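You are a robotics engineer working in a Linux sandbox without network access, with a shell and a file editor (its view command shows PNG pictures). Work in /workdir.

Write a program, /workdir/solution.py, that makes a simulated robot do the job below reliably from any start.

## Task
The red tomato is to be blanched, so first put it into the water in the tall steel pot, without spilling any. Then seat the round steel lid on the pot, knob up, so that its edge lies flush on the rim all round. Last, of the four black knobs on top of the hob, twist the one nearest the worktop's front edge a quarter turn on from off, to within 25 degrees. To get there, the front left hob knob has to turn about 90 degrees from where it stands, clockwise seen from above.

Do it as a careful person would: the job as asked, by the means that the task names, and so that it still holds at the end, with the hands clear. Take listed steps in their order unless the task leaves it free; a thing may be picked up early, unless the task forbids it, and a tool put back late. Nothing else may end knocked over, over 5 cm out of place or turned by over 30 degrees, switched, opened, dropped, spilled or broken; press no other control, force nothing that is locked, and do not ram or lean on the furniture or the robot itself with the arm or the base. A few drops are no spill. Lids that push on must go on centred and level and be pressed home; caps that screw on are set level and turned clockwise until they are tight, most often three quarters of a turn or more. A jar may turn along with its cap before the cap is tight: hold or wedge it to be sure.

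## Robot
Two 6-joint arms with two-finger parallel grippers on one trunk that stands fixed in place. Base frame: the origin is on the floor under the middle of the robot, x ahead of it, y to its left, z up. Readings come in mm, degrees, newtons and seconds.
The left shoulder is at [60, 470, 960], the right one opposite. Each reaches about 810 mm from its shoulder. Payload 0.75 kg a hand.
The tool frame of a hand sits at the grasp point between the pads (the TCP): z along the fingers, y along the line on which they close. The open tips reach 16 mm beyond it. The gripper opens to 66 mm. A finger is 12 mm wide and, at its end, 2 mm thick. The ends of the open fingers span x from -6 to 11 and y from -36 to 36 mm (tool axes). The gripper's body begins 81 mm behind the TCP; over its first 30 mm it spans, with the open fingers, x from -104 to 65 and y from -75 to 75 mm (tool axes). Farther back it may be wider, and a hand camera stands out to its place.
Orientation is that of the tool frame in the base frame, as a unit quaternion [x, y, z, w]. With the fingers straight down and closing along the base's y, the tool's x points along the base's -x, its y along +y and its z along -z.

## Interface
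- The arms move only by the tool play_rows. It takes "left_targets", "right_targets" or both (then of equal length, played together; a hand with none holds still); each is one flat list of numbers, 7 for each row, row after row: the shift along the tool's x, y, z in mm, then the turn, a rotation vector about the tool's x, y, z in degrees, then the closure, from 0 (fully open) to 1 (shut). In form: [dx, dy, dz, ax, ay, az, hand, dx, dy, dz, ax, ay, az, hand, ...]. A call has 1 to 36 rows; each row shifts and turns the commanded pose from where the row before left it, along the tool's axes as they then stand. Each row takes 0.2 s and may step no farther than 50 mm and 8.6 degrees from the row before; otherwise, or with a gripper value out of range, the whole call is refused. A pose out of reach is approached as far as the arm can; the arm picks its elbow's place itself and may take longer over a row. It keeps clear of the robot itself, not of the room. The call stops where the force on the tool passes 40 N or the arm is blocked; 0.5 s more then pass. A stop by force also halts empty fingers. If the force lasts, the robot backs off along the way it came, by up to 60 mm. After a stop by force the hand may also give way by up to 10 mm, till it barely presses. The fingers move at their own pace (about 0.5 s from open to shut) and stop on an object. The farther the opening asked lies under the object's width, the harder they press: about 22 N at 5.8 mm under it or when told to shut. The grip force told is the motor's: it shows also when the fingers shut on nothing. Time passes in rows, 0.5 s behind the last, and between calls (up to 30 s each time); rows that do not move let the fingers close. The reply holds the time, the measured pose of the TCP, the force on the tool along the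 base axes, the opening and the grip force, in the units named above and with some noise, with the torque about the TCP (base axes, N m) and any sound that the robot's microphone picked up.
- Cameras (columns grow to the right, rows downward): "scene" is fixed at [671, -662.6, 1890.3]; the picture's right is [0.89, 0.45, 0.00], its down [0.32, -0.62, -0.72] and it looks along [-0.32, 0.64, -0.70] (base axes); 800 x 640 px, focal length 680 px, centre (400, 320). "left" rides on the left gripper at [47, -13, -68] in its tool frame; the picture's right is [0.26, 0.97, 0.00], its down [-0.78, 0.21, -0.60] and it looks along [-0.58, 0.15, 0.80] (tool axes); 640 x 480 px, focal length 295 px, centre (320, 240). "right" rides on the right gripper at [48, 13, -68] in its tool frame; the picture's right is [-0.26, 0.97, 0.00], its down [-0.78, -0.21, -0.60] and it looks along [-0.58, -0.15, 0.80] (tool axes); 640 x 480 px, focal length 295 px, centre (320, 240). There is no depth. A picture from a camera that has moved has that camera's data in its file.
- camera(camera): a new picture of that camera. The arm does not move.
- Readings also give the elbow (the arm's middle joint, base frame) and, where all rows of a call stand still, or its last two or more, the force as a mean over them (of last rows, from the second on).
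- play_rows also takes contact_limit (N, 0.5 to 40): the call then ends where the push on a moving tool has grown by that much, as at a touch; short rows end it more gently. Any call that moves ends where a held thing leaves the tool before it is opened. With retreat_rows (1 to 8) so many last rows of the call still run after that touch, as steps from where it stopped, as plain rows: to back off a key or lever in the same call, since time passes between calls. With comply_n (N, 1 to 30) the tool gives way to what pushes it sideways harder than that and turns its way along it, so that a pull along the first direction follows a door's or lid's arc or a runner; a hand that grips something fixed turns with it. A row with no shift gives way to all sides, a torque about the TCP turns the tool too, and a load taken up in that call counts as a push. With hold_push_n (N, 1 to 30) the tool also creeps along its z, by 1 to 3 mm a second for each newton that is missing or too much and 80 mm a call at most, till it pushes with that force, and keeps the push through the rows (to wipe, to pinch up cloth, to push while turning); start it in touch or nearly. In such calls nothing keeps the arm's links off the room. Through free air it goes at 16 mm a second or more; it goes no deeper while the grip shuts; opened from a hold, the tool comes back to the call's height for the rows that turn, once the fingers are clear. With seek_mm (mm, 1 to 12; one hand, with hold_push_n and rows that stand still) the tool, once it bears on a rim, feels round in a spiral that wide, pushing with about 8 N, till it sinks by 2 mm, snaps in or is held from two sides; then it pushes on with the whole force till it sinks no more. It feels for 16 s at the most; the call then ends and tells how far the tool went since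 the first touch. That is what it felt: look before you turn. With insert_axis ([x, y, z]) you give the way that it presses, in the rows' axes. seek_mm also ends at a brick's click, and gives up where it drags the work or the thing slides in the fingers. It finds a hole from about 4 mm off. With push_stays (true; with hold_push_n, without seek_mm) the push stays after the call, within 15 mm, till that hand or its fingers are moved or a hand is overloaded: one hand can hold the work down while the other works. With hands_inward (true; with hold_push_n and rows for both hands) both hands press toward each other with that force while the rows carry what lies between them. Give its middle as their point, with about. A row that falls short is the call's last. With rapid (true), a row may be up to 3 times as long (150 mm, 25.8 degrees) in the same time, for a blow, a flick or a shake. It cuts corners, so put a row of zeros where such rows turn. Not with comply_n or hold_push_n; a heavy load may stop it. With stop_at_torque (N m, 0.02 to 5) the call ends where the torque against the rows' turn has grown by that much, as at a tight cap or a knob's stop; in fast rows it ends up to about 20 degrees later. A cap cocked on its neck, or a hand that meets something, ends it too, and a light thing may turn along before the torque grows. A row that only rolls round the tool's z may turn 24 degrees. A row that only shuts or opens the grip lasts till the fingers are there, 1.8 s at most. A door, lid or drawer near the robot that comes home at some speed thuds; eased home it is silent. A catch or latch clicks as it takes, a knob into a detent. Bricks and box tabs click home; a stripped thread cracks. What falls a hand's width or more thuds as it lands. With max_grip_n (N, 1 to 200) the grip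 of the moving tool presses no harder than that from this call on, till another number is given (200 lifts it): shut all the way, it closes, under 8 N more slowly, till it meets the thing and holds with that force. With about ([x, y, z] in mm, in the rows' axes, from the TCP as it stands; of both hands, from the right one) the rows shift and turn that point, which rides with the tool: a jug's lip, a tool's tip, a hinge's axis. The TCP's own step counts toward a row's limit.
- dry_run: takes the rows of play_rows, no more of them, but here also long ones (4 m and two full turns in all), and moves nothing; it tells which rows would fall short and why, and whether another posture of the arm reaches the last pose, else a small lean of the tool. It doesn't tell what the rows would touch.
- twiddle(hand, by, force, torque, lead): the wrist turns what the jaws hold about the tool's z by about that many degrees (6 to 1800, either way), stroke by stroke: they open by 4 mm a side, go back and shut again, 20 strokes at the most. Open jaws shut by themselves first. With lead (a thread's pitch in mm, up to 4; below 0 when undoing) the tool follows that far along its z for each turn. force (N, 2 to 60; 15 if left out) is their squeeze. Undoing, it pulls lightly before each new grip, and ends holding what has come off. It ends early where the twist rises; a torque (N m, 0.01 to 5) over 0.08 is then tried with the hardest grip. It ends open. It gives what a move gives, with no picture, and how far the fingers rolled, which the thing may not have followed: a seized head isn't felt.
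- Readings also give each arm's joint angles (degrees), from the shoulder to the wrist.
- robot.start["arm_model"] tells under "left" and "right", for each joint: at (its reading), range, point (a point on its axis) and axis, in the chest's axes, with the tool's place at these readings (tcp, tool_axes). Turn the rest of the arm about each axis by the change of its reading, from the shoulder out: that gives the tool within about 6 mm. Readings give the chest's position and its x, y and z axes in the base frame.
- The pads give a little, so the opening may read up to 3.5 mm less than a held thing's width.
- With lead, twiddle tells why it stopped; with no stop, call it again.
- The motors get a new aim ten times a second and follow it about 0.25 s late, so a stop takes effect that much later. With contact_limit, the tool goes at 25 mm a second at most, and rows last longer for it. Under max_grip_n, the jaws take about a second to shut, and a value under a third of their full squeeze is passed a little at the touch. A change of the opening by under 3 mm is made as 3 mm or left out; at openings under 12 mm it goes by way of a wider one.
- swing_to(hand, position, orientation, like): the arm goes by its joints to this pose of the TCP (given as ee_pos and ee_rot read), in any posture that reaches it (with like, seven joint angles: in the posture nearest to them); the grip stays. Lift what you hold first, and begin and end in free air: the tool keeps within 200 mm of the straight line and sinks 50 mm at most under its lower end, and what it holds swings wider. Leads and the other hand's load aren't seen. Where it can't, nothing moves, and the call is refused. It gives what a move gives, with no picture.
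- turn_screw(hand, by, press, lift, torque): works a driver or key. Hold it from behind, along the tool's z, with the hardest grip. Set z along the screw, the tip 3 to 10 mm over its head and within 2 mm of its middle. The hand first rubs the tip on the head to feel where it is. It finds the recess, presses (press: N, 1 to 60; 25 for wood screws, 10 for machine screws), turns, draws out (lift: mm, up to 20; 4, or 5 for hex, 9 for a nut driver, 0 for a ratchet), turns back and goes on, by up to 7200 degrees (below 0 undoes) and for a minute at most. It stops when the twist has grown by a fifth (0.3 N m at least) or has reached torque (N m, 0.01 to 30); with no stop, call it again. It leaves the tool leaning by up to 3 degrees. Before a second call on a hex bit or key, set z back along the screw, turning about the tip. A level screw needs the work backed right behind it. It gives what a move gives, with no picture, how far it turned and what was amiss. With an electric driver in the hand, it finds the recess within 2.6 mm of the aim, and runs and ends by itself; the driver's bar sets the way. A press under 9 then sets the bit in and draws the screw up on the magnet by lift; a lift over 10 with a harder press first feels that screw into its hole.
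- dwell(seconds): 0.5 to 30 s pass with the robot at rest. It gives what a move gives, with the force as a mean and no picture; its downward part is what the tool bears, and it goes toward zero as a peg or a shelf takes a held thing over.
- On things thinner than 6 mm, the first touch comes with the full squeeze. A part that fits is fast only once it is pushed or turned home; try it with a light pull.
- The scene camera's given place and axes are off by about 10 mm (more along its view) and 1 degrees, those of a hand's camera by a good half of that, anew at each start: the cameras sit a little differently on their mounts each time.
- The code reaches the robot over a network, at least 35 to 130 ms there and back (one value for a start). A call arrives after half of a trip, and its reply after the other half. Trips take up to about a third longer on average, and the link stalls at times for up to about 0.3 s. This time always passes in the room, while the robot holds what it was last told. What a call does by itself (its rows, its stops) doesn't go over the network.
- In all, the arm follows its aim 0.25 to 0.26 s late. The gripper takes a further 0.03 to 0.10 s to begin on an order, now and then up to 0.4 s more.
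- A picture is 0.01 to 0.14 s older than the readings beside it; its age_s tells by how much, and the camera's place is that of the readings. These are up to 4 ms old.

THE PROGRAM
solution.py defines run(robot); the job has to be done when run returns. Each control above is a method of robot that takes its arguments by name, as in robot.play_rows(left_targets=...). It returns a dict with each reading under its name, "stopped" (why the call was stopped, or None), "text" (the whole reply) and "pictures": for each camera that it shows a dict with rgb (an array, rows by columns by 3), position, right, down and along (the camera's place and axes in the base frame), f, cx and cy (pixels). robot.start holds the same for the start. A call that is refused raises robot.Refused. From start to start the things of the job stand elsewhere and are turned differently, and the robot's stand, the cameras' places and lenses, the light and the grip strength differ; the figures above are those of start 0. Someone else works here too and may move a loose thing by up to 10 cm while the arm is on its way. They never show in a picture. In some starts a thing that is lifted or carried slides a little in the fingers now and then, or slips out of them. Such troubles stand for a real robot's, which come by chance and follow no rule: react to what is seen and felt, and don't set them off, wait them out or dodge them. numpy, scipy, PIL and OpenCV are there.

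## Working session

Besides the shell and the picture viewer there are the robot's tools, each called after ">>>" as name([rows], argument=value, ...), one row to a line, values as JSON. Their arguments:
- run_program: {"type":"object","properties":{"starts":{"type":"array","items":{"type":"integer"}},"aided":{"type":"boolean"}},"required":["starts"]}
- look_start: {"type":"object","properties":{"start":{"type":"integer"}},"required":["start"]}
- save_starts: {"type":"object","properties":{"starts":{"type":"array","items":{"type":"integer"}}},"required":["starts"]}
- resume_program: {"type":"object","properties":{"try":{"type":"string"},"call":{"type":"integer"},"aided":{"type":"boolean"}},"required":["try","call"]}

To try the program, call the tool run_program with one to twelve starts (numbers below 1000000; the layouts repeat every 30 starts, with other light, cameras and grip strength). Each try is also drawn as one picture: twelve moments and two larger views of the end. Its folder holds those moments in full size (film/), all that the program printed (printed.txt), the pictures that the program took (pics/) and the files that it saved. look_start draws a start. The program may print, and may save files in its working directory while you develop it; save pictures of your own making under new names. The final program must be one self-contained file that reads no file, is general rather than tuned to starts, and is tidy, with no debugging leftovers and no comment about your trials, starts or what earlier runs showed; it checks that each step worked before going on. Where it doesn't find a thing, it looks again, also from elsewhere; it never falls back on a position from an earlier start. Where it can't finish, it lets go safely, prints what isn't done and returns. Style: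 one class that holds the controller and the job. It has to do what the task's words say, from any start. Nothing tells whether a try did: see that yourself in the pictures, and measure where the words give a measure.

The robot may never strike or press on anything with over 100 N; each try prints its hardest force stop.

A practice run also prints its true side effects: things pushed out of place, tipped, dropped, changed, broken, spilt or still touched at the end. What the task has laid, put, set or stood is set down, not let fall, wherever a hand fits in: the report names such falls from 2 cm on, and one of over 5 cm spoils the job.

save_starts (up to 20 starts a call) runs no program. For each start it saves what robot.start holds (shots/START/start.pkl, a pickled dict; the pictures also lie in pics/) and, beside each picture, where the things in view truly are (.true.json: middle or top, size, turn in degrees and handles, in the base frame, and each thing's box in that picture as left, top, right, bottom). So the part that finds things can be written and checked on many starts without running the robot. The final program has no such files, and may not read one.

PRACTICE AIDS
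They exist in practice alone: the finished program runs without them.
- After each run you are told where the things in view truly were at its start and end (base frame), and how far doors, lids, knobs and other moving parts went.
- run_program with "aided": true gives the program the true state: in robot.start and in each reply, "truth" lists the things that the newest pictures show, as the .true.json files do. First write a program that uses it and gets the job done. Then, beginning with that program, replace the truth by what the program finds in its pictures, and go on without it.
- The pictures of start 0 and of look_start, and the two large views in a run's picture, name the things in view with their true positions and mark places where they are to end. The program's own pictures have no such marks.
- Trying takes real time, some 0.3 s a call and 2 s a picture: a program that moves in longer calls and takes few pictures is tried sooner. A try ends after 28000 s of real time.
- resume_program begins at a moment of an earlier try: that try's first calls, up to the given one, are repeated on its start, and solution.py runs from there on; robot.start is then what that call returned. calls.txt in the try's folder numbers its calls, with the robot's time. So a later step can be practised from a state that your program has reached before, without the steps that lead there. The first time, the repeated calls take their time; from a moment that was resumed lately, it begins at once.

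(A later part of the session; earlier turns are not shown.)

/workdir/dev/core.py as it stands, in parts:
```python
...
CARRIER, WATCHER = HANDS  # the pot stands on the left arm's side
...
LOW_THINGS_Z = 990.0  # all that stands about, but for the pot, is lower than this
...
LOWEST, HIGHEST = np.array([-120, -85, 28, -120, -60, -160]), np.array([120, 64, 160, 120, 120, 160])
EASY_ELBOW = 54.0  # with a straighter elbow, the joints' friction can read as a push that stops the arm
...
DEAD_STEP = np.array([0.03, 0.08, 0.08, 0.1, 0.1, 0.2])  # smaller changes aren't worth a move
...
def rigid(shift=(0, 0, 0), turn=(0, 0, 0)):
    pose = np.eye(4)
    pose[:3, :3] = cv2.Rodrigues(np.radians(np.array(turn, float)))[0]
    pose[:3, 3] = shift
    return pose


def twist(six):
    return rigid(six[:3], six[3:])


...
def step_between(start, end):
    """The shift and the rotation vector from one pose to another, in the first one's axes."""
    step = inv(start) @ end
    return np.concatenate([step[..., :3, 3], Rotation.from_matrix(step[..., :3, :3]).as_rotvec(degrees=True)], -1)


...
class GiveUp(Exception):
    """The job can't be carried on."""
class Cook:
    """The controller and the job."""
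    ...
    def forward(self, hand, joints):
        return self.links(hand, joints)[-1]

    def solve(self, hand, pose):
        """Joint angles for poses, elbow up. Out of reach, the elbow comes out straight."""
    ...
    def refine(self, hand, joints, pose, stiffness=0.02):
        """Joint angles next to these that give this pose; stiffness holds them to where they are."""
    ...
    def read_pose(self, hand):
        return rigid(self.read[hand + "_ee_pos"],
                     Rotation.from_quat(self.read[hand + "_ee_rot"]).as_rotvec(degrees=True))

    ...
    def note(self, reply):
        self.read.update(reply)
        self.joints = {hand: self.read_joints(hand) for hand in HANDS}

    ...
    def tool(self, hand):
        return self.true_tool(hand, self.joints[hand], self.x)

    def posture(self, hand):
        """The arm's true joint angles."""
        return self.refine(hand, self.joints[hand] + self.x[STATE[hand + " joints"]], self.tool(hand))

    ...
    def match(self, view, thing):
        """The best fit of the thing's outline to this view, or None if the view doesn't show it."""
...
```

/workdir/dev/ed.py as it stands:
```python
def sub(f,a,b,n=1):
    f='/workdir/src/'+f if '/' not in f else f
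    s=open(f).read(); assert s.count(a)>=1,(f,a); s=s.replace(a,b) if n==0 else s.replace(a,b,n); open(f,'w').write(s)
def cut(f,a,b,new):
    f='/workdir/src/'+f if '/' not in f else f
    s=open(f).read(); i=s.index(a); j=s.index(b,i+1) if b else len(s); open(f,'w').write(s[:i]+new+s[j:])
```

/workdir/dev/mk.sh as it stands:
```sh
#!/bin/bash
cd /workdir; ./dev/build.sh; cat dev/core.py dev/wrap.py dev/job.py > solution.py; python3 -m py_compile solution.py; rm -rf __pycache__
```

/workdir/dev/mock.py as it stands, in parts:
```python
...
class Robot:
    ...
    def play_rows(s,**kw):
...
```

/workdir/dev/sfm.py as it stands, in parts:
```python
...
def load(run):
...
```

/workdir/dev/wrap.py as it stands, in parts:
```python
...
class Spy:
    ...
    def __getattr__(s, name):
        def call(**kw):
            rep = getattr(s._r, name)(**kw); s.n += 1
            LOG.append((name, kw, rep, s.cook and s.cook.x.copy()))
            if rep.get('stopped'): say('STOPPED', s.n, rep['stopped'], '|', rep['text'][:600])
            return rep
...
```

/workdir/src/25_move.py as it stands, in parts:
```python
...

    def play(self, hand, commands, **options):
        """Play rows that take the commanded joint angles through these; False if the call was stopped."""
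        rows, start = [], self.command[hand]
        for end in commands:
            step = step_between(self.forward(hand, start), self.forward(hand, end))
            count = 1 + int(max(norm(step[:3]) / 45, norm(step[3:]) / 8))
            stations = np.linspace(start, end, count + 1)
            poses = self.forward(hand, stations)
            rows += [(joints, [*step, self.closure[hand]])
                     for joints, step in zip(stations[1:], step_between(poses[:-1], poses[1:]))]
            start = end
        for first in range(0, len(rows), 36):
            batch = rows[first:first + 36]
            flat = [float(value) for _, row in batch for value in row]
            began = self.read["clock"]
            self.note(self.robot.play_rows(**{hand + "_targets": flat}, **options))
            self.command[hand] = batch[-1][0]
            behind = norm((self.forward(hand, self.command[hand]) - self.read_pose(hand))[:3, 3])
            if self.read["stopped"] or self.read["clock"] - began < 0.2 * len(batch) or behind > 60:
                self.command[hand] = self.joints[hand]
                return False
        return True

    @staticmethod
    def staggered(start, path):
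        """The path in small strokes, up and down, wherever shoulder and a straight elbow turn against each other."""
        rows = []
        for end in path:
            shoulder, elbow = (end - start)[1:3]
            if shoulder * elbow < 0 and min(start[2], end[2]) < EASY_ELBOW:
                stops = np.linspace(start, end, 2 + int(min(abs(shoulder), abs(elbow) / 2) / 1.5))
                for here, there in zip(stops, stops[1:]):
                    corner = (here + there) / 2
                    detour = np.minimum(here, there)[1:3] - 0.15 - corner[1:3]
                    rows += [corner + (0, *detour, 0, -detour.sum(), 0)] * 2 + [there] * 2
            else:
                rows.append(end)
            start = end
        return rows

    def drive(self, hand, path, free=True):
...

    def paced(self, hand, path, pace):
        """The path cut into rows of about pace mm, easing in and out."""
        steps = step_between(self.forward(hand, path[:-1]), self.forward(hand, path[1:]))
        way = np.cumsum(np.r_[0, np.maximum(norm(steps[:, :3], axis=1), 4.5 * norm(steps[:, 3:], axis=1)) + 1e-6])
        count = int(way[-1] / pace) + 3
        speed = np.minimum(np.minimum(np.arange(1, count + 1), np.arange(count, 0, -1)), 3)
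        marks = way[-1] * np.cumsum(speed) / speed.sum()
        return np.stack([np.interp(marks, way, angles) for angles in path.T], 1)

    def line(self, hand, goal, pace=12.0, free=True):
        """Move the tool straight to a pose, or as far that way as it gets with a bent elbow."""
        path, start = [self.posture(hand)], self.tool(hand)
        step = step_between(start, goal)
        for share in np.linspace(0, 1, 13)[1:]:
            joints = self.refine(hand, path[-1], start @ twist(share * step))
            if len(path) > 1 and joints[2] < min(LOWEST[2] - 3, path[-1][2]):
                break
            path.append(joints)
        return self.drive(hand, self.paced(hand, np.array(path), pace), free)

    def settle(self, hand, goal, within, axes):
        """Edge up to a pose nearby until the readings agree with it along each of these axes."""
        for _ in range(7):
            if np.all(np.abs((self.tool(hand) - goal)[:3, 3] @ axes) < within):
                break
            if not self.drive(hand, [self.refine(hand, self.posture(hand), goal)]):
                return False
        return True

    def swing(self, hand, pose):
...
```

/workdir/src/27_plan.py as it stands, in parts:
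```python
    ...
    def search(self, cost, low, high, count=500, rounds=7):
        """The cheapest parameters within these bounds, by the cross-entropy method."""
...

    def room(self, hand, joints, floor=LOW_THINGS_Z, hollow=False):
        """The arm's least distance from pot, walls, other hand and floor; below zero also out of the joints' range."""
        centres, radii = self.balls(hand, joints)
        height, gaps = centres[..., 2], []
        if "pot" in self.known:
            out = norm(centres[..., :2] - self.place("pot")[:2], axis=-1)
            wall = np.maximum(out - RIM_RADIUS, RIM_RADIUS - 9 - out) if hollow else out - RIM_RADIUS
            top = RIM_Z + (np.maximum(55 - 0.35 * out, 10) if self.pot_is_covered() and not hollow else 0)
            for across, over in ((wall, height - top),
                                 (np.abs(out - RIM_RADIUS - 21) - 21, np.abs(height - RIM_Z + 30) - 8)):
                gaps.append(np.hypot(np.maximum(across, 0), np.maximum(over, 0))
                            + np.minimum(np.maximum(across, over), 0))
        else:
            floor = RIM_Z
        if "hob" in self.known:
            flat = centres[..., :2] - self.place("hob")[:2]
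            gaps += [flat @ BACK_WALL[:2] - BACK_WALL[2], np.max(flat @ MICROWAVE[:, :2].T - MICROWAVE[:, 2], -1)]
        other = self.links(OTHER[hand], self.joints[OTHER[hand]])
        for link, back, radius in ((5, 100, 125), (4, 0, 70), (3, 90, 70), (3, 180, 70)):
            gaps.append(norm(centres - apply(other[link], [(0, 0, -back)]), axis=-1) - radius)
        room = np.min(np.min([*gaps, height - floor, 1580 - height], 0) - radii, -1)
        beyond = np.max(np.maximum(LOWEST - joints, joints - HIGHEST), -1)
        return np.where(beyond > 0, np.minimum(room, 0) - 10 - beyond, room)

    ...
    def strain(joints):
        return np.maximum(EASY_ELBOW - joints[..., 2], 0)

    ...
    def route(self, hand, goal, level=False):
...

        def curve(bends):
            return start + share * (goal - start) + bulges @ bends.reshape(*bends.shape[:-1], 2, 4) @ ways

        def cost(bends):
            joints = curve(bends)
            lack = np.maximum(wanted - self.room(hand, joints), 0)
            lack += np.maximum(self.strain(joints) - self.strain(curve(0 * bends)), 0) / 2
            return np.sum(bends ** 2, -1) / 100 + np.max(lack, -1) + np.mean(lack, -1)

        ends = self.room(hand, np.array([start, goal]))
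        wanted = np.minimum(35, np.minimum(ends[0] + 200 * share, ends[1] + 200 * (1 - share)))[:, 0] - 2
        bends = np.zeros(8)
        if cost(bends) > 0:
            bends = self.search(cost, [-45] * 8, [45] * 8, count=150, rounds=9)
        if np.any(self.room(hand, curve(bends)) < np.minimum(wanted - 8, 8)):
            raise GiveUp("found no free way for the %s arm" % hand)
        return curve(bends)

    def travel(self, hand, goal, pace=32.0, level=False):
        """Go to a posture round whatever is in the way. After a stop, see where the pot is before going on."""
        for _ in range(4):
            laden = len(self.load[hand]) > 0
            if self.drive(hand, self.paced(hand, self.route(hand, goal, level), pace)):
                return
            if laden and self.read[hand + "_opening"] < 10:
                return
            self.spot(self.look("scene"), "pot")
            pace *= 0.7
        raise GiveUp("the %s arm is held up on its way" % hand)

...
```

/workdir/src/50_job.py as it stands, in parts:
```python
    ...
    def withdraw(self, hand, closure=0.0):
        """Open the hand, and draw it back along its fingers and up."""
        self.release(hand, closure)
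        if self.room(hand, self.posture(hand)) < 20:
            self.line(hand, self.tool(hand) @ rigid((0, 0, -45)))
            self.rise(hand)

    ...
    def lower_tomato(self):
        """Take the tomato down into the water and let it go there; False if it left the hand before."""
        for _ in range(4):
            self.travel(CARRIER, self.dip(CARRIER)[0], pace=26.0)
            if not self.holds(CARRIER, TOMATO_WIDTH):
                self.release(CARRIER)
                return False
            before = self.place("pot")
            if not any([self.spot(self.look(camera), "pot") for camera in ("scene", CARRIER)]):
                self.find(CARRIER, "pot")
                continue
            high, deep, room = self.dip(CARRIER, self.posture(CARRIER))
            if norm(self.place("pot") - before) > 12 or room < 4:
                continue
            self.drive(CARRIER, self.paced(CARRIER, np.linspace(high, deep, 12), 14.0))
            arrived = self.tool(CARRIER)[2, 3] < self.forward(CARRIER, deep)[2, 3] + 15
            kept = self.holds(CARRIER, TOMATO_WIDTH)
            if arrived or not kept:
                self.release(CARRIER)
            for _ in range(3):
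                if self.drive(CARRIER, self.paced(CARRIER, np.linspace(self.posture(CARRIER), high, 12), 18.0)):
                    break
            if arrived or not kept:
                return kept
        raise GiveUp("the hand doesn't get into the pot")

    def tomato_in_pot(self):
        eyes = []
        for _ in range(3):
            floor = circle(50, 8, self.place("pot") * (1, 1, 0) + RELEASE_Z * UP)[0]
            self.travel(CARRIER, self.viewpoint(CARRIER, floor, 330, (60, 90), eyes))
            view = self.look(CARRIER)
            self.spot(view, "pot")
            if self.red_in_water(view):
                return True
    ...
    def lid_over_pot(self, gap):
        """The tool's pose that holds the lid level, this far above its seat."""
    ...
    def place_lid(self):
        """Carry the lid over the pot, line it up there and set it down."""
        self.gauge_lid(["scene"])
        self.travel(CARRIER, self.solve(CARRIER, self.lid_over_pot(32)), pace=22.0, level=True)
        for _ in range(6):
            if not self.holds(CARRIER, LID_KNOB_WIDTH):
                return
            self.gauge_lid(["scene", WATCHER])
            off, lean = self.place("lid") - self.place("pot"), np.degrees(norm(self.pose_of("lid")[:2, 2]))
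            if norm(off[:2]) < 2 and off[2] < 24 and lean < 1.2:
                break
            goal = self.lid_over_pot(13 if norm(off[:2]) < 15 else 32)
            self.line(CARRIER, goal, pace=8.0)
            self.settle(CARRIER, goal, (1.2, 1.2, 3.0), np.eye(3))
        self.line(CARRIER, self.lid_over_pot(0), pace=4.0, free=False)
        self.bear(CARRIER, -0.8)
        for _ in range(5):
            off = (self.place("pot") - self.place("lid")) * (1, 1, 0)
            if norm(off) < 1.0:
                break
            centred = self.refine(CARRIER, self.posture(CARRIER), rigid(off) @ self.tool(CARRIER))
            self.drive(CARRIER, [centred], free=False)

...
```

>>> run_program(starts=[28,21,2,16], aided=true)

```text
start 28: the program ran to its end; ended at 204 s after 80 calls; force stops 5, the hardest at 40 N; side effects: none; picture: runs/013_start28/film.png
truly, at the start (base frame, mm): tomato middle [494.0, -89.0, 955.0], turned -91.0 degrees; stock pot middle [620.0, 133.0, 1032.0], turned 9.0 degrees; stock pot lid middle [613.0, 469.0, 960.0], turned 86.0 degrees; front left hob knob middle [575.0, -268.0, 945.0], turned to 0.0 degrees (shut 0.0, open 165.0); dial middle [700.0, -450.0, 978.0], turned to 0.0 degrees (shut 0.0, open 355.0); back left hob knob middle [637.0, -268.0, 945.0], turned to 0.0 degrees (shut 0.0, open 165.0)
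truly, at the end (base frame, mm): stock pot middle [620.0, 133.0, 1032.0], turned 9.0 degrees; stock pot lid middle [615.0, 468.0, 960.0], turned 86.0 degrees; front left hob knob middle [575.0, -268.0, 945.0], turned to 0.0 degrees (shut 0.0, open 165.0)
truly, parts that move: front left hob knob turns from 0 (shut) to 165 (open) degrees: 0 at the start, 0 to 0 on the way, 0 at the end; dial turns from 0 (shut) to 355 (open) degrees: 0 at the start, 0 to 0 on the way, 0 at the end; back left hob knob turns from 0 (shut) to 165 (open) degrees: 0 at the start, 0 to 0 on the way, 0 at the end; upper microwave timer dial turns from 0 (shut) to 300 (open) degrees: 0 at the start, 0 to 0 on the way, 0 at the end; lower microwave power dial turns from 0 (shut) to 180 (open) degrees: 180 at the start, 180 to 180 on the way, 180 at the end; lower microwave timer dial turns from 0 (shut) to 300 (open) degrees: 0 at the start, 0 to 0 on the way, 0 at the end; upper microwave power dial turns from 0 (shut) to 180 (open) degrees: 180 at the start, 180 to 180 on the way, 180 at the end; lower microwave door turns from 0 (shut) to 100 (open) degrees: 0 at the start, 0 to 0 on the way, 0 at the end
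Stopped, as found no free way for the left arm. Not done: the lid isn't seated; the knob isn't turned a quarter on.

start 21: the program ran to its end; ended at 164 s after 87 calls; force stops 0; side effects: none; picture: runs/013_start21/film.png
truly, at the start (base frame, mm): tomato middle [294.0, 161.0, 955.0], turned -91.0 degrees; stock pot middle [507.0, 378.0, 1032.0], turned -161.0 degrees; stock pot lid middle [358.0, 733.0, 960.0], turned -163.0 degrees; front left hob knob middle [375.0, -18.0, 945.0], turned to 0.0 degrees (shut 0.0, open 165.0); dial middle [500.0, -200.0, 978.0], turned to 0.0 degrees (shut 0.0, open 355.0); kitchen timer middle [500.0, -200.0, 947.0], turned -90.0 degrees
truly, at the end (base frame, mm): stock pot middle [507.0, 378.0, 1032.0], turned -161.0 degrees; stock pot lid middle [506.0, 377.0, 1151.0], turned 151.0 degrees; front left hob knob middle [375.0, -18.0, 945.0], turned to 91.1 degrees (shut 0.0, open 165.0); dial middle [500.0, -200.0, 978.0], turned to 0.0 degrees (shut 0.0, open 355.0); kitchen timer middle [500.0, -200.0, 947.0], turned -90.0 degrees
truly, parts that move: front left hob knob turns from 0 (shut) to 165 (open) degrees: 0 at the start, 0 to 91.1 on the way, 91.1 at the end; dial turns from 0 (shut) to 355 (open) degrees: 0 at the start, 0 to 0 on the way, 0 at the end; lower microwave power dial turns from 0 (shut) to 180 (open) degrees: 180 at the start, 180 to 180 on the way, 180 at the end; lower microwave timer dial turns from 0 (shut) to 300 (open) degrees: 0 at the start, 0 to 0 on the way, 0 at the end; upper microwave timer dial turns from 0 (shut) to 300 (open) degrees: 0 at the start, 0 to 0 on the way, 0 at the end; back left hob knob turns from 0 (shut) to 165 (open) degrees: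 0 at the start, 0 to 0 on the way, 0 at the end; back right hob knob turns from 0 (shut) to 165 (open) degrees: 0 at the start, 0 to 0 on the way, 0 at the end; front right hob knob turns from 0 (shut) to 165 (open) degrees: 0 at the start, 0 to 0 on the way, 0 at the end

start 2: the program ran to its end; ended at 147 s after 74 calls; force stops 0; side effects: none; picture: runs/013_start2/film.png
truly, at the start (base frame, mm): tomato middle [394.0, -39.0, 955.0], turned -91.0 degrees; stock pot middle [494.0, 161.0, 1032.0], turned -89.0 degrees; stock pot lid middle [513.0, 516.0, 960.0], turned 89.0 degrees; front left hob knob middle [475.0, -218.0, 945.0], turned to 0.0 degrees (shut 0.0, open 165.0); dial middle [600.0, -400.0, 978.0], turned to 0.0 degrees (shut 0.0, open 355.0); kitchen timer middle [600.0, -400.0, 947.0], turned -90.0 degrees; back left hob knob middle [537.0, -218.0, 945.0], turned to 0.0 degrees (shut 0.0, open 165.0); oven function dial middle [360.0, 197.0, 836.0], turned to 0.0 degrees (shut 0.0, open 180.0); lower microwave power dial middle [630.0, 730.0, 1110.0], turned to 180.0 degrees (shut 0.0, open 180.0); lower microwave timer dial middle [630.0, 730.0, 1028.0], turned to 0.0 degrees (shut 0.0, open 300.0); back right hob knob middle [599.0, -218.0, 945.0], turned to 0.0 degrees (shut 0.0, open 165.0); upper microwave timer dial middle [615.0, 759.0, 1280.0], turned to 0.0 degrees (shut 0.0, open 300.0)
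truly, at the end (base frame, mm): stock pot middle [494.0, 161.0, 1032.0], turned -89.0 degrees; stock pot lid middle [493.0, 162.0, 1150.0], turned 47.0 degrees; front left hob knob middle [475.0, -218.0, 945.0], turned to 89.0 degrees (shut 0.0, open 165.0); dial middle [600.0, -400.0, 978.0], turned to 0.0 degrees (shut 0.0, open 355.0); kitchen timer middle [600.0, -400.0, 947.0], turned -90.0 degrees; upper microwave timer dial middle [615.0, 759.0, 1280.0], turned to 0.0 degrees (shut 0.0, open 300.0); lower microwave power dial middle [630.0, 730.0, 1110.0], turned to 180.0 degrees (shut 0.0, open 180.0)
truly, parts that move: front left hob knob turns from 0 (shut) to 165 (open) degrees: 0 at the start, 0 to 89 on the way, 89 at the end; dial turns from 0 (shut) to 355 (open) degrees: 0 at the start, 0 to 0 on the way, 0 at the end; back left hob knob turns from 0 (shut) to 165 (open) degrees: 0 at the start, 0 to 0 on the way, 0 at the end; oven function dial turns from 0 (shut) to 180 (open) degrees: 0 at the start, 0 to 0 on the way, 0 at the end; lower microwave power dial turns from 0 (shut) to 180 (open) degrees: 180 at the start, 180 to 180 on the way, 180 at the end; lower microwave timer dial turns from 0 (shut) to 300 (open) degrees: 0 at the start, 0 to 0 on the way, 0 at the end; back right hob knob turns from 0 (shut) to 165 (open) degrees: 0 at the start, 0 to 0 on the way, 0 at the end; upper microwave timer dial turns from 0 (shut) to 300 (open) degrees: 0 at the start, 0 to 0 on the way, 0 at the end

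start 16: the program ran to its end; ended at 155 s after 82 calls; force stops 0; side effects: none; picture: runs/013_start16/film.png
truly, at the start (base frame, mm): tomato middle [394.0, -39.0, 955.0], turned -91.0 degrees; stock pot middle [594.0, 204.0, 1032.0], turned 125.0 degrees; stock pot lid middle [455.0, 540.0, 960.0], turned -89.0 degrees; front left hob knob middle [475.0, -218.0, 945.0], turned to 0.0 degrees (shut 0.0, open 165.0); dial middle [600.0, -400.0, 978.0], turned to 0.0 degrees (shut 0.0, open 355.0); kitchen timer middle [600.0, -400.0, 947.0], turned -90.0 degrees; back left hob knob middle [537.0, -218.0, 945.0], turned to 0.0 degrees (shut 0.0, open 165.0); lower microwave power dial middle [630.0, 730.0, 1110.0], turned to 180.0 degrees (shut 0.0, open 180.0); oven function dial middle [360.0, 197.0, 836.0], turned to 0.0 degrees (shut 0.0, open 180.0); lower microwave timer dial middle [630.0, 730.0, 1028.0], turned to 0.0 degrees (shut 0.0, open 300.0); back right hob knob middle [599.0, -218.0, 945.0], turned to 0.0 degrees (shut 0.0, open 165.0)
truly, at the end (base frame, mm): stock pot middle [594.0, 204.0, 1032.0], turned 125.0 degrees; stock pot lid middle [593.0, 205.0, 1150.0], turned -125.0 degrees; front left hob knob middle [475.0, -218.0, 945.0], turned to 89.2 degrees (shut 0.0, open 165.0); dial middle [600.0, -400.0, 978.0], turned to 0.0 degrees (shut 0.0, open 355.0); kitchen timer middle [600.0, -400.0, 947.0], turned -90.0 degrees
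truly, parts that move: front left hob knob turns from 0 (shut) to 165 (open) degrees: 0 at the start, 0 to 89.2 on the way, 89.2 at the end; dial turns from 0 (shut) to 355 (open) degrees: 0 at the start, 0 to 0 on the way, 0 at the end; back left hob knob turns from 0 (shut) to 165 (open) degrees: 0 at the start, 0 to 0 on the way, 0 at the end; lower microwave power dial turns from 0 (shut) to 180 (open) degrees: 180 at the start, 180 to 180 on the way, 180 at the end; oven function dial turns from 0 (shut) to 180 (open) degrees: 0 at the start, 0 to 0 on the way, 0 at the end; lower microwave timer dial turns from 0 (shut) to 300 (open) degrees: 0 at the start, 0 to 0 on the way, 0 at the end; back right hob knob turns from 0 (shut) to 165 (open) degrees: 0 at the start, 0 to 0 on the way, 0 at the end; upper microwave timer dial turns from 0 (shut) to 300 (open) degrees: 0 at the start, 0 to 0 on the way, 0 at the end
```

```bash
cd /workdir && python3 dev/sm.py 013 | cut -c1-260; sed -n '/== lower_tomato/,$p' runs/013_start28/out.txt | cut -c1-150 | sed 's/  */ /g' | head -90
```

```text
013_start16: tom1 lid1 knob1 F30 el51 w58.9/37.4/29.5 rel z972.[-0. 0.2 3.7] ang87.0 T tilt [-0.1 0.1] rel [-1.4 0.7 3.8] [1120, 1180] NO:0s-lid,38l-lid 
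013_start2: tom1 lid1 knob1 F28 el54 w54.1/38.1/29.9 rel z972.[0.8 1.1 0.7] ang87.0 T tilt [-0.3 -0.2] rel [-1. -0.1 4.8] [1120, 1180] NO:45s-pot,48s-pot 
013_start21: tom1 lid2 knob1 F33 el43 w57.5/37.5/30.0 rel z972.[ 0.1 -0.8 1.4] ang90.0 T tilt [ 0.2 -0.1] rel [-1.4 -0.2 4.1] [1120, 1182] NO:22l-pot,54r-lid 
     38 see left lid ok None 0.40/1.00/1.3 moved [ 36.9 -36.7 0.1] err [ -2.3 2.5 -19.2] tilt [ 0. -0.]
    == take_lid -> False
    == lid_is_seated -> False
013_start28: tom1 lid1 knob0 F36 el15 w56.5/37.8 rel z992.[0.7 0.2 3.4] ang [930, 990] NO:44l-lid 
     17 see left tomato ok moved [-7.8 6.6 0. ] err [-17.8 3.9 956. ]
    STOPPED 26 stopped in row 4 (left hand): the force on the tool passed its l
    26 t53 left rows 13 to [ 633.  132. 1179.] tilt 67 miss [ -11.2   -5.3 -164.6] F [-29.  19. -11.] w 65.9 FAILED
    59 t131 left rows 23 to [ 616.  139. 1206.] tilt 58 miss [12.2 34.2 20.5] F [ 2. -2. -4.] w 37.8 FAILED
    STOPPED 61 stopped in row 10 (left hand): the force on the tool passed its 
    61 t135 left rows 13 to [ 616.  139. 1206.] tilt 58 miss [-2.6 29.5 31.5] F [-19.  10. -16.] w 37.8 FAILED
    STOPPED 63 stopped in row 27 (left hand): the force on the tool passed its 
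    63 t144 left rows 23 to [ 605.  474. 1031.] tilt 60 miss [  19.5 -267.8  210.9] F [ 6. -2.  8.] w 37.8 FAILED
    STOPPED 65 stopped in row 27 (left hand): the force on the tool passed its 
    65 t152 left rows 29 to [ 605.  474. 1031.] tilt 60 miss [  33.1 -216.9  205.8] F [-8.  3. -6.] w 37.8 FAILED
    STOPPED 67 stopped in row 4 (left hand): the force on the tool passed its l
    67 t155 left rows 36 to [ 605.  474. 1031.] tilt 60 miss [  29.6 -215.2  216.4] F [-5.  2. -4.] w 37.8 FAILED
    PRINTED Stopped, as found no free way for the left arm. Not done: the lid isn't seated; the knob isn't turned a quarter on.
== lower_tomato
21 t44 left rows 19 to [ 631. 131. 1182.] tilt 68 miss [ 1.7 1.1 -2.5] F [-20. 11. -9.] w 56.5 
 22 see scene pot ok 0.63/0.84/0.4 moved [-0.1 -0.2 0. ] err [ -7.1 -3.5 1127.1]
 23 see left pot ok 0.24/1.00/0.8 moved [ 0.4 -0.2 0. ] err [ -6.7 -3.7 1127.1]
24 t50 left rows 16 to [618. 126. 992.] tilt 30 miss [0.7 0.2 3.4] F [-26. 17. -7.] w 56.5 
25 grip left 0.0 65.9 0.1
STOPPED 26 stopped in row 4 (left hand): the force on the tool passed its limit at 40 N (the readings are from after the stop); the commanded pose is 
left_ee_pos: [627.5, 127.4, 1016.7]
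left_ee_rot: [0.228, 0.926, -0.089, 0.287]
left_wrist_force: [-28.8, 19.1, -10.7]
left_torque: [-0.21, -0.17, -0.05]
left_opening: 65.9
left_grasp_force: 0.0
left_joint angles: [31.1, 44.3, 0.0, 36.6, -0.1, 64.1, 3.4]
left_elbow: [276.1, 340.0, 1133.0]
right_ee_pos: [402.6, -469.9, 1213.3]
right_ee_rot: [0.002, 0.871, 0.0, 0.491]
right_wrist_force: [5.0, -0.2, 8.7]
right_torque: [0.04, 0.44, -0.04]
right_opening: 65.9
right_grasp_force: 0.0
right_joint angles: [0.2, -34.1, 0.0, 109.6, -0.4, 45.7, 0.5]
right_elbow: [-59.0, -469.9, 1242.1]
left joi
26 t53 left rows 13 to [ 633. 132. 1179.] tilt 67 miss [ -11.2 -5.3 -164.6] F [-29. 19. -11.] w 65.9 FAILED
29 t69 left rows 12 to [ 633. 132. 1179.] tilt 67 miss [0.6 0.6 5.6] F [-0. -2. 5.] w 65.9 
== lower_tomato -> True
 30 see scene tomato NO 
== tomato_in_pot
32 t81 left rows 17 to [ 529. 210. 1209.] tilt 44 miss [1. 1.9 6.1] F [-13. 6. -10.] w 65.9 
 33 see left pot ok 0.49/0.92/0.7 moved [-0.1 0.2 -0.1] err [ -6.8 -3.5 1127. ]
== tomato_in_pot -> True
== seat_lid
== find left lid
34 t84 left rows 7 to [ 495. 332. 1154.] tilt 41 miss [-1.2 0.5 4.2] F [17. -4. 10.] w 65.9 
 35 see left lid ok 0.87/0.87/1.2 moved [-0.7 -0.5 0.1] err [ -6.1 -4. -18.8] tilt [-0. -0.]
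== find right hob
36 t89 right rows 19 to [ 529. -199. 1075.] tilt 55 miss [ 0.2 -0.5 -5.1] F [-13. -8. -2.] w 65.9 
 37 see right hob ok 0.50/1.00/3.4 moved [10.3 7. 0. ] err [ 0.3 4.7 935.9]
38 t93 right rows 11 to [ 434. -68. 1300.] tilt 76 miss [ 5.6 -1.1 -3.7] F [ 4. 4. -3.] w 65.9 
 39 see right pot ok 0.74/0.85/1.5 moved [0.3 0.6 0.1] err [ -2.2 4.6 1127. ]
== take_lid
40 t97 left rows 15 to [ 557. 473. 1071.] tilt 30 miss [ 2.2 -3.5 5.6] F [-9. -1. -0.] w 65.9 
 41 see left lid ok 0.50/0.85/0.8 moved [-0.2 0.2 -0. ] err [ -5.9 4.3 -18.8] tilt [-0. -0.]
42 t101 left rows 14 to [ 567. 473. 1005.] tilt 62 miss [-0.7 -1.3 6.7] F [2. 1. 7.] w 65.9 
43 t102 left rows 1 to [ 567. 473. 1005.] tilt 62 miss [-0.9 -0.7 0.9] F [2. 2. 7.] w 65.9 
 44 see left lid NO None None
 45 see scene lid ok 0.38/1.00/0.1 moved [-0. -0. 0.] err [ -5.9 4.3 -18.8] tilt [-0. -0.]
46 t105 left rows 6 to [607. 473. 984.] tilt 62 miss [-0.2 -1.5 0.7] F [-16. -1. 0.] w 65.9 
47 t106 left rows 1 to [607. 473. 984.] tilt 62 miss [-2.1 -1.4 -3.1] F [6. 1. 7.] w 65.9 
48 t107 left rows 1 to [607. 473. 984.] tilt 62 miss [-2.2 -1.3 -3.2] F [6. 1. 7.] w 65.9 
49 t108 left rows 1 to [607. 473. 984.] tilt 62 miss [-2.2 -1.1 -3.3] F [ 4. -0. 7.] w 65.9 
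50 t109 left rows 1 to [607. 473. 984.] tilt 62 miss [-2.3 -1. -3.4] F [2. 1. 8.] w 65.9 
51 t110 left rows 1 to [607. 473. 984.] tilt 62 miss [-2.2 -1. -3.5] F [1. 0. 6.] w 65.9 
52 t111 left rows 1 to [607. 473. 984.] tilt 62 miss [-2.1 -0.5 -3.3] F [ 1. -0. 8.] w 65.9 
53 t112 left rows 1 to [607. 473. 984.] tilt 62 miss [-2.1 -0.4 -3.5] F [2. 0. 8.] w 65.9 
54 grip left 1.0 37.8 26.9
56 t116 left rows 7 to [ 605. 474. 1051.] tilt 59 miss [ 2.5 -1.7 5.5] F [ 1. -2. -15.] w 37.8 
== take_lid -> True
== place_lid
 57 see scene lid ok 0.51/1.00/1.3 moved [ 0.9 -0.3 -2.7] err [ -6.4 4.8 -21.2] tilt [ 1.1 -0.3]
 57 see scene pot ok 0.78/0.84/0.5 moved [ 0.2 -0.1 -0. ] err [ -2.5 4.9 1127. ]
59 t131 left rows 23 to [ 616. 139. 1206.] tilt 58 miss [12.2 34.2 20.5] F [ 2. -2. -4.] w 37.8 FAILED
 60 see scene pot ok 0.41/0.70/0.3 moved [-0. -0. 0.] err [ -2.5 4.8 1127. ]
STOPPED 61 stopped in row 10 (left hand): the force on the tool passed its limit at 40 N (the readings are from after the stop); the commanded pose is
left_ee_pos: [613.6, 161.7, 1240.4]
left_ee_rot: [0.19, 0.854, -0.149, 0.46]
left_wrist_force: [-19.3, 10.3, -15.6]
left_torque: [-0.22, -0.27, -0.02]
left_opening: 37.8
left_grasp_force: 26.7
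left_joint angles: [28.6, 34.8, 0.0, 19.6, 1.8, 67.7, 3.7]
left_elbow: [253.0, 365.0, 1172.0]
right_ee_pos: [436.7, -67.4, 1294.9]
right_ee_rot: [0.479, 0.641, 0.598, -0.047]
right_wrist_force: [1.4, 0.5, 1.0]
right_torque: [-0.05, 0.07, 0.07]
right_opening: 65.9
right_grasp_force: 0.0
right_joint angles: [41.2, 4.0, 0.0, 67.4, 26.1, 38.5, 105.5]
right_elbow: [121.1, -417.0, 1255.1]
left joi
61 t135 left rows 13 to [ 616. 139. 1206.] tilt 58 miss [-2.6 29.5 31.5] F [-19. 10. -16.] w 37.8 FAILED
 62 see scene pot ok 0.44/0.75/0.2 moved [ 0. -0. 0.] err [ -2.5 4.8 1127. ]
== let_go
STOPPED 63 stopped in row 27 (left hand): the force on the tool passed its limit at 40 N (the readings are from after the stop); the commanded pose is
left_ee_pos: [625.2, 199.5, 1245.5]
left_ee_rot: [0.159, 0.853, -0.137, 0.477]
left_wrist_force: [5.8, -1.8, 7.6]
left_torque: [0.05, 0.34, -0.07]
```

View /workdir/runs/013_start28/film.png

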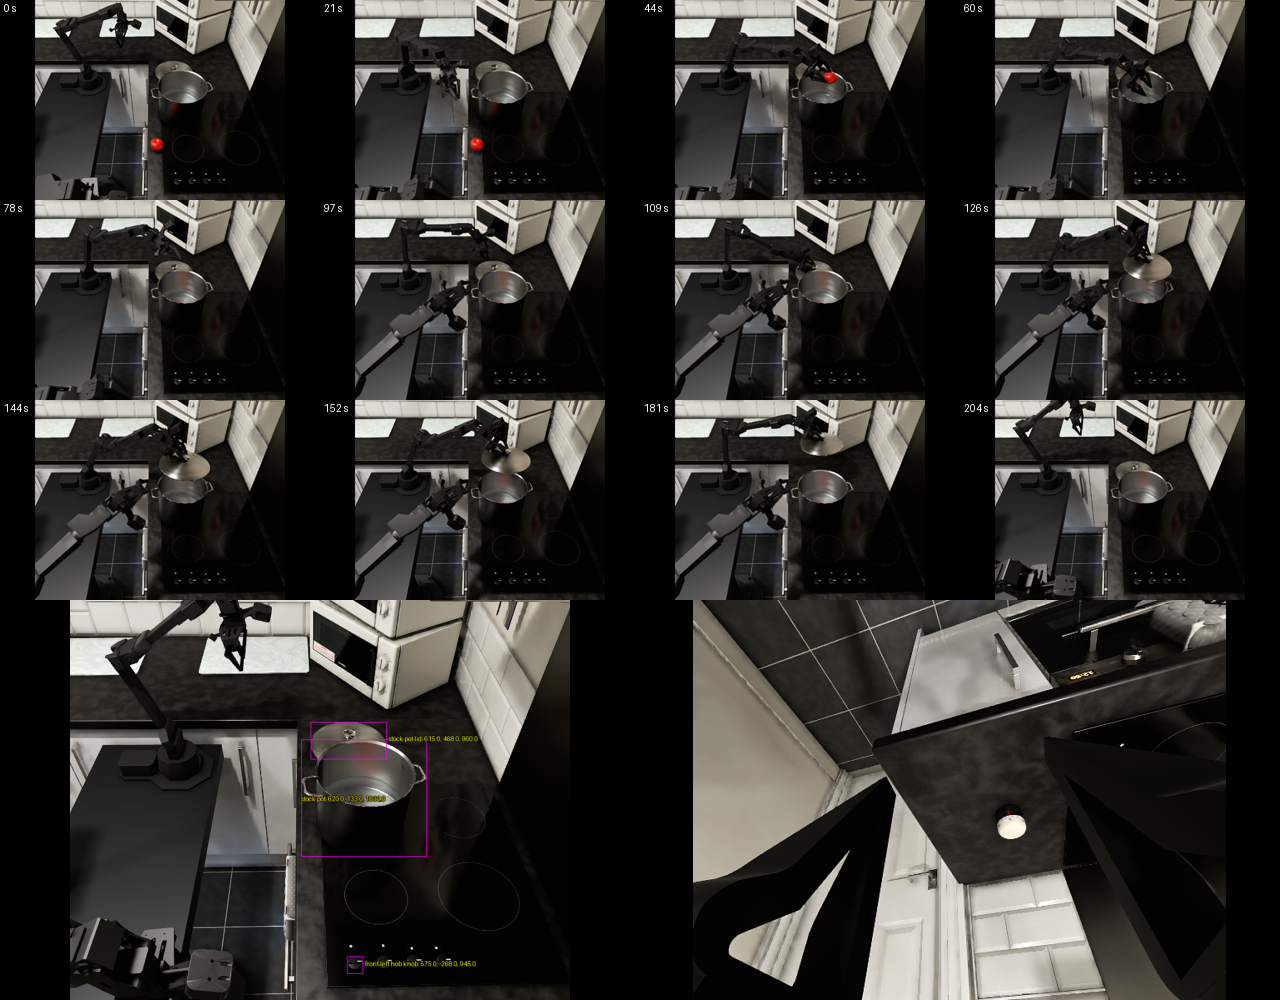

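```bash
cd /workdir && cat > dev/cq.py <<'E'
# commanded vs read joints of some calls: cq.py RUN first last
import sys,pickle,numpy as np
sys.path.insert(0,'dev')
from core import *
np.set_printoptions(precision=2,suppress=True,linewidth=200)
L=pickle.load(open('runs/'+sys.argv[1]+'/log.pkl','rb'))[0]
class R: pass
r=R();r.start=L[0][2];c=Cook(r);cmd={}
for n,(name,kw,rep,x) in enumerate(L[1:],1):
    if name=='camera': continue
    c.note(rep)
    if name=='swing_to':
        h=kw['hand'];cmd[h]=rigid(kw['position'],Rotation.from_quat(kw['orientation']).as_rotvec(degrees=True));qs=[]
    else:
        h='left' if 'left_targets' in kw else 'right';qs=[]
        for row in np.reshape(kw[h+'_targets'],(-1,7)): cmd[h]=cmd[h]@twist(row[:6]);qs.append(c.solve(h,cmd[h]))
    q=c.solve(h,cmd[h])
    if int(sys.argv[2])<=n<=int(sys.argv[3]): print(n,h[0],'read',c.joints[h],'cmd-read',q-c.joints[h],'F',np.round(rep[h+'_wrist_force']),'minel %.0f'%min([k[2] for k in qs]+[999]),len(qs))
    if rep['stopped']: cmd[h]=c.read_pose(h)
E
python3 dev/cq.py 013_start28 40 59 | sed 's/  */ /g'
```

```text
40 l read [-0.37 7.17 83.32 -0.69 57.11 -3.12] cmd-read [ 0.04 0.23 -0.1 0.9 -0.06 -0.29] F [-9. -1. -0.] minel 83 16
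42 l read [ -0.21 2.44 115.93 -8.6 1.22 5.5 ] cmd-read [-0.09 1.09 3.01 8.36 -6.53 -8.14] F [2. 1. 7.] minel 85 15
43 l read [ -0.24 2.95 116.62 -8.8 -0.11 5.7 ] cmd-read [-0.43 1. 2.62 2.09 -5.52 -1.97] F [2. 2. 7.] minel 119 2
46 l read [ -0.41 11.66 109.62 -3.73 -2.22 0.27] cmd-read [ 0.01 0.96 1.2 2.64 -5.38 -2.12] F [-16. -1. 0.] minel 111 7
47 l read [ -0.42 11.73 110.15 -3.19 -2.5 -0.09] cmd-read [ 0.06 0.98 2.35 2.01 -5.42 -1.77] F [6. 1. 7.] minel 112 2
48 l read [ -0.41 11.72 110.23 -3.11 -2.65 -0.11] cmd-read [ 0.11 1.04 2.35 2.28 -5.68 -2.25] F [6. 1. 7.] minel 113 2
49 l read [ -0.39 11.74 110.24 -3.12 -2.68 -0.02] cmd-read [ 0.13 1.09 2.33 2.33 -5.77 -2.38] F [ 4. -0. 7.] minel 113 2
50 l read [ -0.37 11.73 110.26 -2.81 -2.68 -0.1 ] cmd-read [ 0.15 1.15 2.32 1.98 -5.78 -2.27] F [2. 1. 8.] minel 113 2
51 l read [ -0.37 11.75 110.29 -2.78 -2.75 -0.07] cmd-read [ 0.17 1.19 2.29 2.1 -5.7 -2.44] F [1. 0. 6.] minel 113 2
52 l read [ -0.31 11.75 110.32 -1.58 -2.9 -1.38] cmd-read [ 0.15 1.24 2.26 0.91 -5.56 -1.13] F [ 1. -0. 8.] minel 113 2
53 l read [ -0.29 11.77 110.32 -1.24 -2.9 -1.64] cmd-read [ 0.13 1.27 2.26 1.21 -5.56 -1.59] F [2. 0. 8.] minel 113 2
54 l read [ -0.12 11.76 110.36 3.7 -3.12 -6.7 ] cmd-read [-0.04 1.28 2.22 -3.73 -5.35 3.47] F [ 0. -1. 7.] minel 113 3
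55 l read [ -0.09 11.75 110.34 7.29 -3.07 -10.21] cmd-read [-0.08 0.81 1.86 -7.32 -5.54 6.98] F [-6. -0. 2.] minel 112 2
56 l read [ -0.36 6.56 100.08 0.29 15.01 -3.91] cmd-read [ 0.43 -3.36 2.76 -0.92 -5.53 1.3 ] F [ 1. -2. -15.] minel 103 8
58 l read [-21.33 29.34 34.2 -1.7 59.91 -3.71] cmd-read [-0.77 -6.01 11.91 1.12 -8.85 0.02] F [0. 0. 2.] minel 45 36
59 l read [-27.61 38.67 14.79 -1.69 68.61 -3.82] cmd-read [ -3.83 -7.29 21.41 1.01 -15.96 0.33] F [ 2. -2. -4.] minel 35 36
```

```bash
cd /workdir && python3 - <<'E'
import pickle,glob,re,collections,numpy as np
L=pickle.load(open('runs/013_start28/log.pkl','rb'))[0]
for n in (42,58,59): print(n,L[n][2]['clock'],len(L[n][1]['left_targets'])//7,[l for l in L[n][2]['text'].split('\n') if not re.match(r'(left|right)_|chest',l)])
print(np.reshape(L[42][1]['left_targets'],(-1,7)).round(1)[:,:6].tolist())
C=collections.Counter()
for d in sorted(glob.glob('runs/01*')+glob.glob('runs/009*')):
    for n,l in enumerate(pickle.load(open(d+'/log.pkl','rb'))[0][1:],1):
        if l[0]=='play_rows':
            for t in l[2]['text'].split('\n'):
                if not re.match(r'(left|right)_|chest|clock',t): C[re.sub(r'[\d.]+','#',t)[:260]]+=1
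for k,v in C.items(): print(v,k)
E
```

```text
42 100.8 15 ['clock: 100.8', "left hand out of reach, approached as far as the arm can: row 13 (row 13: the arm can't take that pose from this posture; short by 5.0 mm and 2.0 degrees)", "left joints allow a turn about the tool's z of: [350.0, -340.0]", 'stops so far: 1, the hardest at 40 N']
58 126.0 36 ['clock: 126.0', "left joints allow a turn about the tool's z of: [180.0, -170.0]", 'stops so far: 1, the hardest at 40 N']
59 130.7 36 ['clock: 130.7', 'left hand out of reach, approached as far as the arm can: row 21 (row 21: the arm is stretched; short by 25.0 mm and 1.0 degrees)', "left joints allow a turn about the tool's z of: [180.0, -170.0]", 'stops so far: 1, the hardest at 40 N']
[[-2.9, -0.1, -16.8, 0.2, -2.9, -0.0], [2.0, 0.1, 3.7, 0.1, -1.7, 0.0], [3.0, 0.1, 5.4, 0.2, -2.5, 0.0], [3.3, -0.7, 5.2, 0.4, -2.5, -0.2], [3.5, 0.1, 5.0, 0.2, -2.5, 0.0], [3.7, 0.3, 4.9, 0.1, -2.5, 0.3], [3.9, 0.2, 4.7, 0.1, -2.6, -0.0], [4.1, 0.5, 4.5, 0.1, -2.6, -0.0], [4.3, 0.4, 4.3, 0.1, -2.6, 0.1], [19.0, 1.0, 17.7, 0.0, -0.3, 0.0], [4.6, 0.6, 3.7, 0.1, -2.6, 0.2], [4.7, 0.2, 3.5, 0.1, -2.6, 0.0], [3.3, 0.2, 2.3, 0.1, -1.7, -0.0], [1.7, 0.1, 0.9, 0.0, -0.9, -0.0], [0.0, 0.0, -0.0, -0.0, 0.0, 0.0]]
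687 left joints allow a turn about the tool's z of: [#, -#]
165 right joints allow a turn about the tool's z of: [#, -#]
10 heard: click
2 stopped in row # (left hand): the held thing left the tool; the commanded pose is now the measured one
76 stops so far: #, the hardest at # N
1 stopped in row # (right hand): the force on the tool passed its limit at # N (the readings are from after the stop); the commanded pose is now the measured one
11 stopped in row # (left hand): the force on the tool passed its limit at # N (the readings are from after the stop); the commanded pose is now the measured one
1 left hand out of reach, approached as far as the arm can: row # (row #: the arm can't take that pose from this posture; short by # mm and # degrees)
1 left joints allow a turn about the tool's z of: [#, #]
1 left hand out of reach, approached as far as the arm can: row # (row #: the arm is stretched; short by # mm and # degrees)
```

```bash
cd /workdir && python3 - <<'E'
import sys; sys.path.insert(0,'dev')
from ed import *
cut('25_move.py','''    def play(self''','''    def paced(self''','''    def play(self, hand, commands, **options):
        """Play rows that take the commanded joint angles through these; False if the call ended early."""
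        rows, start = [], self.command[hand]
        for end in commands:
            step = step_between(self.forward(hand, start), self.forward(hand, end))
            count = 1 + int(max(norm(step[:3]) / 45, norm(step[3:]) / 8))
            stations = np.linspace(start, end, count + 1)
            poses = self.forward(hand, stations)
            rows += [(joints, [*step, self.closure[hand]])
                     for joints, step in zip(stations[1:], step_between(poses[:-1], poses[1:]))]
            start = end
        for first in range(0, len(rows), 36):
            batch = rows[first:first + 36]
            flat = [float(value) for _, row in batch for value in row]
            self.note(self.robot.play_rows(**{hand + "_targets": flat}, **options))
            self.command[hand] = self.joints[hand] if self.read["stopped"] else batch[-1][0]
            if self.read["stopped"] or "out of reach" in self.read["text"]:
                return False
        return True

    @staticmethod
    def staggered(start, path):
        """The path in small strokes, up and down, wherever shoulder and a straight elbow turn against each other."""
        rows, nudge = [], np.array([0, 0.15, 0.15, 0, 0, 0])  # turns the friction of both round before a stroke
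        for end in path:
            shoulder, elbow = (end - start)[1:3]
            if shoulder * elbow < 0 and min(start[2], end[2]) < EASY_ELBOW:
                stops = np.linspace(start, end, 2 + int(min(abs(shoulder), abs(elbow) / 2) / 1.5))
                for here, there in zip(stops, stops[1:]):
                    detour = -np.abs(there - here)[1:3] / 2
                    corner = (here + there) / 2 + (0, *detour, 0, -detour.sum(), 0)
                    rows += [here - nudge, corner - 2 * nudge, corner - nudge, there]
            else:
                rows.append(end)
            start = end
        return rows

    def drive(self, hand, path, free=True):
        """Follow true joint angles, a row for each, with every command led by its joint's lag.

        In free air the lags are learnt from where the arm ends up.
        """
        anchor, read = self.posture(hand), self.joints[hand]
        error, lag = anchor - read, self.command[hand] - read
        rising, driven, aims, lags = np.zeros(6, bool), np.zeros(6, bool), [], []
        for joints in self.staggered(anchor, path) if free and hand in self.balky else path:
            moves = np.abs(joints - anchor) > DEAD_STEP
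            rising, driven = np.where(moves, joints > anchor, rising), driven | moves
            anchor = np.where(moves, joints, anchor)
            lag = np.where(driven, self.lag(hand, joints, rising), lag)
            aims.append(anchor - error)
            lags.append(lag)
        done = self.play(hand, np.add(aims + aims[-1:], lags + lags[-1:]))
        short = np.array(aims) - self.joints[hand]
        if self.read["stopped"]:
            if self.joints[hand][2] < EASY_ELBOW:
                self.balky.add(hand)
        elif not done:
            self.command[hand] = self.joints[hand] + lags[norm(short[:, :3], axis=1).argmin()]
        elif free:
            extra = self.extra_lag[hand]
            extra[rising.astype(int), range(6)] += 0.5 * np.clip(np.where(driven, short[-1], 0), -0.8, 0.8)
            np.clip(extra, -1.5, 1.5, out=extra)
        return done

''')
cut('25_move.py','''        path, start = [self.posture(hand)], self.tool(hand)
        step = step_between(start, goal)''','''    def settle(self''','''        for _ in range(3):
            path, start = [self.posture(hand)], self.tool(hand)
            step = step_between(start, goal)
            for share in np.linspace(0, 1, 13)[1:]:
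                joints = self.refine(hand, path[-1], start @ twist(share * step))
                if len(path) > 1 and joints[2] < min(LOWEST[2] - 3, path[-1][2]):
                    break
                path.append(joints)
            if self.drive(hand, self.paced(hand, np.array(path), pace), free):
                return True
            if self.read["stopped"]:
                break
        return False

''')
sub('25_move.py','''            if not self.drive(hand, [self.refine(hand, self.posture(hand), goal)]):
                return False
''','''            self.drive(hand, [self.refine(hand, self.posture(hand), goal)])
            if self.read["stopped"]:
                return False
''')
sub('27_plan.py','''    def room(self, hand, joints, floor=LOW_THINGS_Z, hollow=False):
        """The arm's least distance from pot, walls, other hand and floor; below zero also out of the joints' range."""''','''    def clearance(self, hand, joints, floor=LOW_THINGS_Z, hollow=False):
        """The arm's least distance from the pot, the walls, the other hand and this floor."""''')
sub('27_plan.py','''        room = np.min(np.min([*gaps, height - floor, 1580 - height], 0) - radii, -1)
''','''        return np.min(np.min([*gaps, height - floor, 1580 - height], 0) - radii, -1)

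    def room(self, hand, joints, **options):
        """The clearance, but below zero out of the joints' working range."""
        room = self.clearance(hand, joints, **options)
''')
cut('27_plan.py','''        def curve(bends):''','''    def travel(self''','''        def curve(bends):
            joints = start + share * (goal - start) + bulges @ bends.reshape(*bends.shape[:-1], 2, 4) @ ways
            return np.clip(joints, np.min([LOWEST, start, goal], 0), np.max([HIGHEST, start, goal], 0))

        def cost(bends):
            joints = curve(bends)
            lack = np.maximum(wanted - self.clearance(hand, joints), 0)
            lack += np.maximum(self.strain(joints) - self.strain(curve(0 * bends)), 0) / 2
            return np.sum(bends ** 2, -1) / 100 + np.max(lack, -1) + np.mean(lack, -1)

        ends = self.clearance(hand, np.array([start, goal]))
        wanted = np.minimum(35, np.minimum(ends[0] + 200 * share, ends[1] + 200 * (1 - share)))[:, 0] - 2
        bends = np.zeros(8)
        if cost(bends) > 0:
            bends = self.search(cost, [-45] * 8, [45] * 8, count=150, rounds=9)
        if np.any(self.clearance(hand, curve(bends)) < np.minimum(wanted - 8, 8)):
            raise GiveUp("found no free way for the %s arm" % hand)
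        return curve(bends)

''')
sub('50_job.py','if self.room(hand, self.posture(hand)) < 20:','if self.clearance(hand, self.posture(hand)) < 20:')
sub('50_job.py','''        self.travel(CARRIER, self.solve(CARRIER, self.lid_over_pot(32)), pace=22.0, level=True)
''','''        gap = max(32 - self.strain(self.solve(CARRIER, self.lid_over_pot(32))), 20)
        self.travel(CARRIER, self.solve(CARRIER, self.lid_over_pot(gap)), pace=22.0, level=True)
''')
sub('50_job.py','13 if norm(off[:2]) < 15 else 32','13 if norm(off[:2]) < 15 else gap')
E
sed -i "s/rep\['stopped'\], '|', rep\['text'\]\[:600\])/rep['stopped'][:60])\n            if 'out of reach' in rep.get('text', ''): say('STOPPED', s.n, 'short', rep['text'].split('as the arm can: ')[1].split(chr(10))[0][8:])/" dev/wrap.py; grep -n STOPPED dev/wrap.py dev/job.py | cut -c1-150
./dev/mk.sh; export OMP_NUM_THREADS=1 OPENBLAS_NUM_THREADS=1; python3 dev/mock.py 28 stiff & python3 dev/mock.py 8 latelid latetomato movepot; wait
```

```text
dev/wrap.py:17:            if rep.get('stopped'): say('STOPPED', s.n, rep['stopped'][:60])
dev/wrap.py:18:            if 'out of reach' in rep.get('text', ''): say('STOPPED', s.n, 'short', rep['text'].split('as the arm can: ')[1].split(chr(1
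['28', 'stiff'] t171 tom [ 10.  -4. 965.] lid [ 1.6 -0.9  4. ] ang90 stops 1 calls 55 {'left': np.float64(66.0), 'right': np.float64(49.5)} mock3982
EVENT movepot EVENT latetomato EVENT latelid ['8', 'latelid', 'latetomato', 'movepot'] t131 tom [ 21. -55. 965.] lid [ 1.4 -0.4  4. ] ang90 stops 2 calls 57 {'left': np.float64(66.0), 'right': np.float64(49.5)} mock3983
```

```bash
cd /workdir && python3 - <<'E'
import sys; sys.path.insert(0,'dev')
from ed import *
sub('25_move.py','''        short = np.array(aims) - self.joints[hand]
''','''        short = np.array(aims) - self.joints[hand]
        done = done and norm(short[-1, :3]) < 6
''')
E
./dev/mk.sh; python3 dev/mock.py 3
```

```text
['3'] t113 tom [ -3.   0. 965.] lid [ 1.  -0.8  4. ] ang90 stops 0 calls 48 {'left': np.float64(66.0), 'right': np.float64(49.5)} mock4006
```

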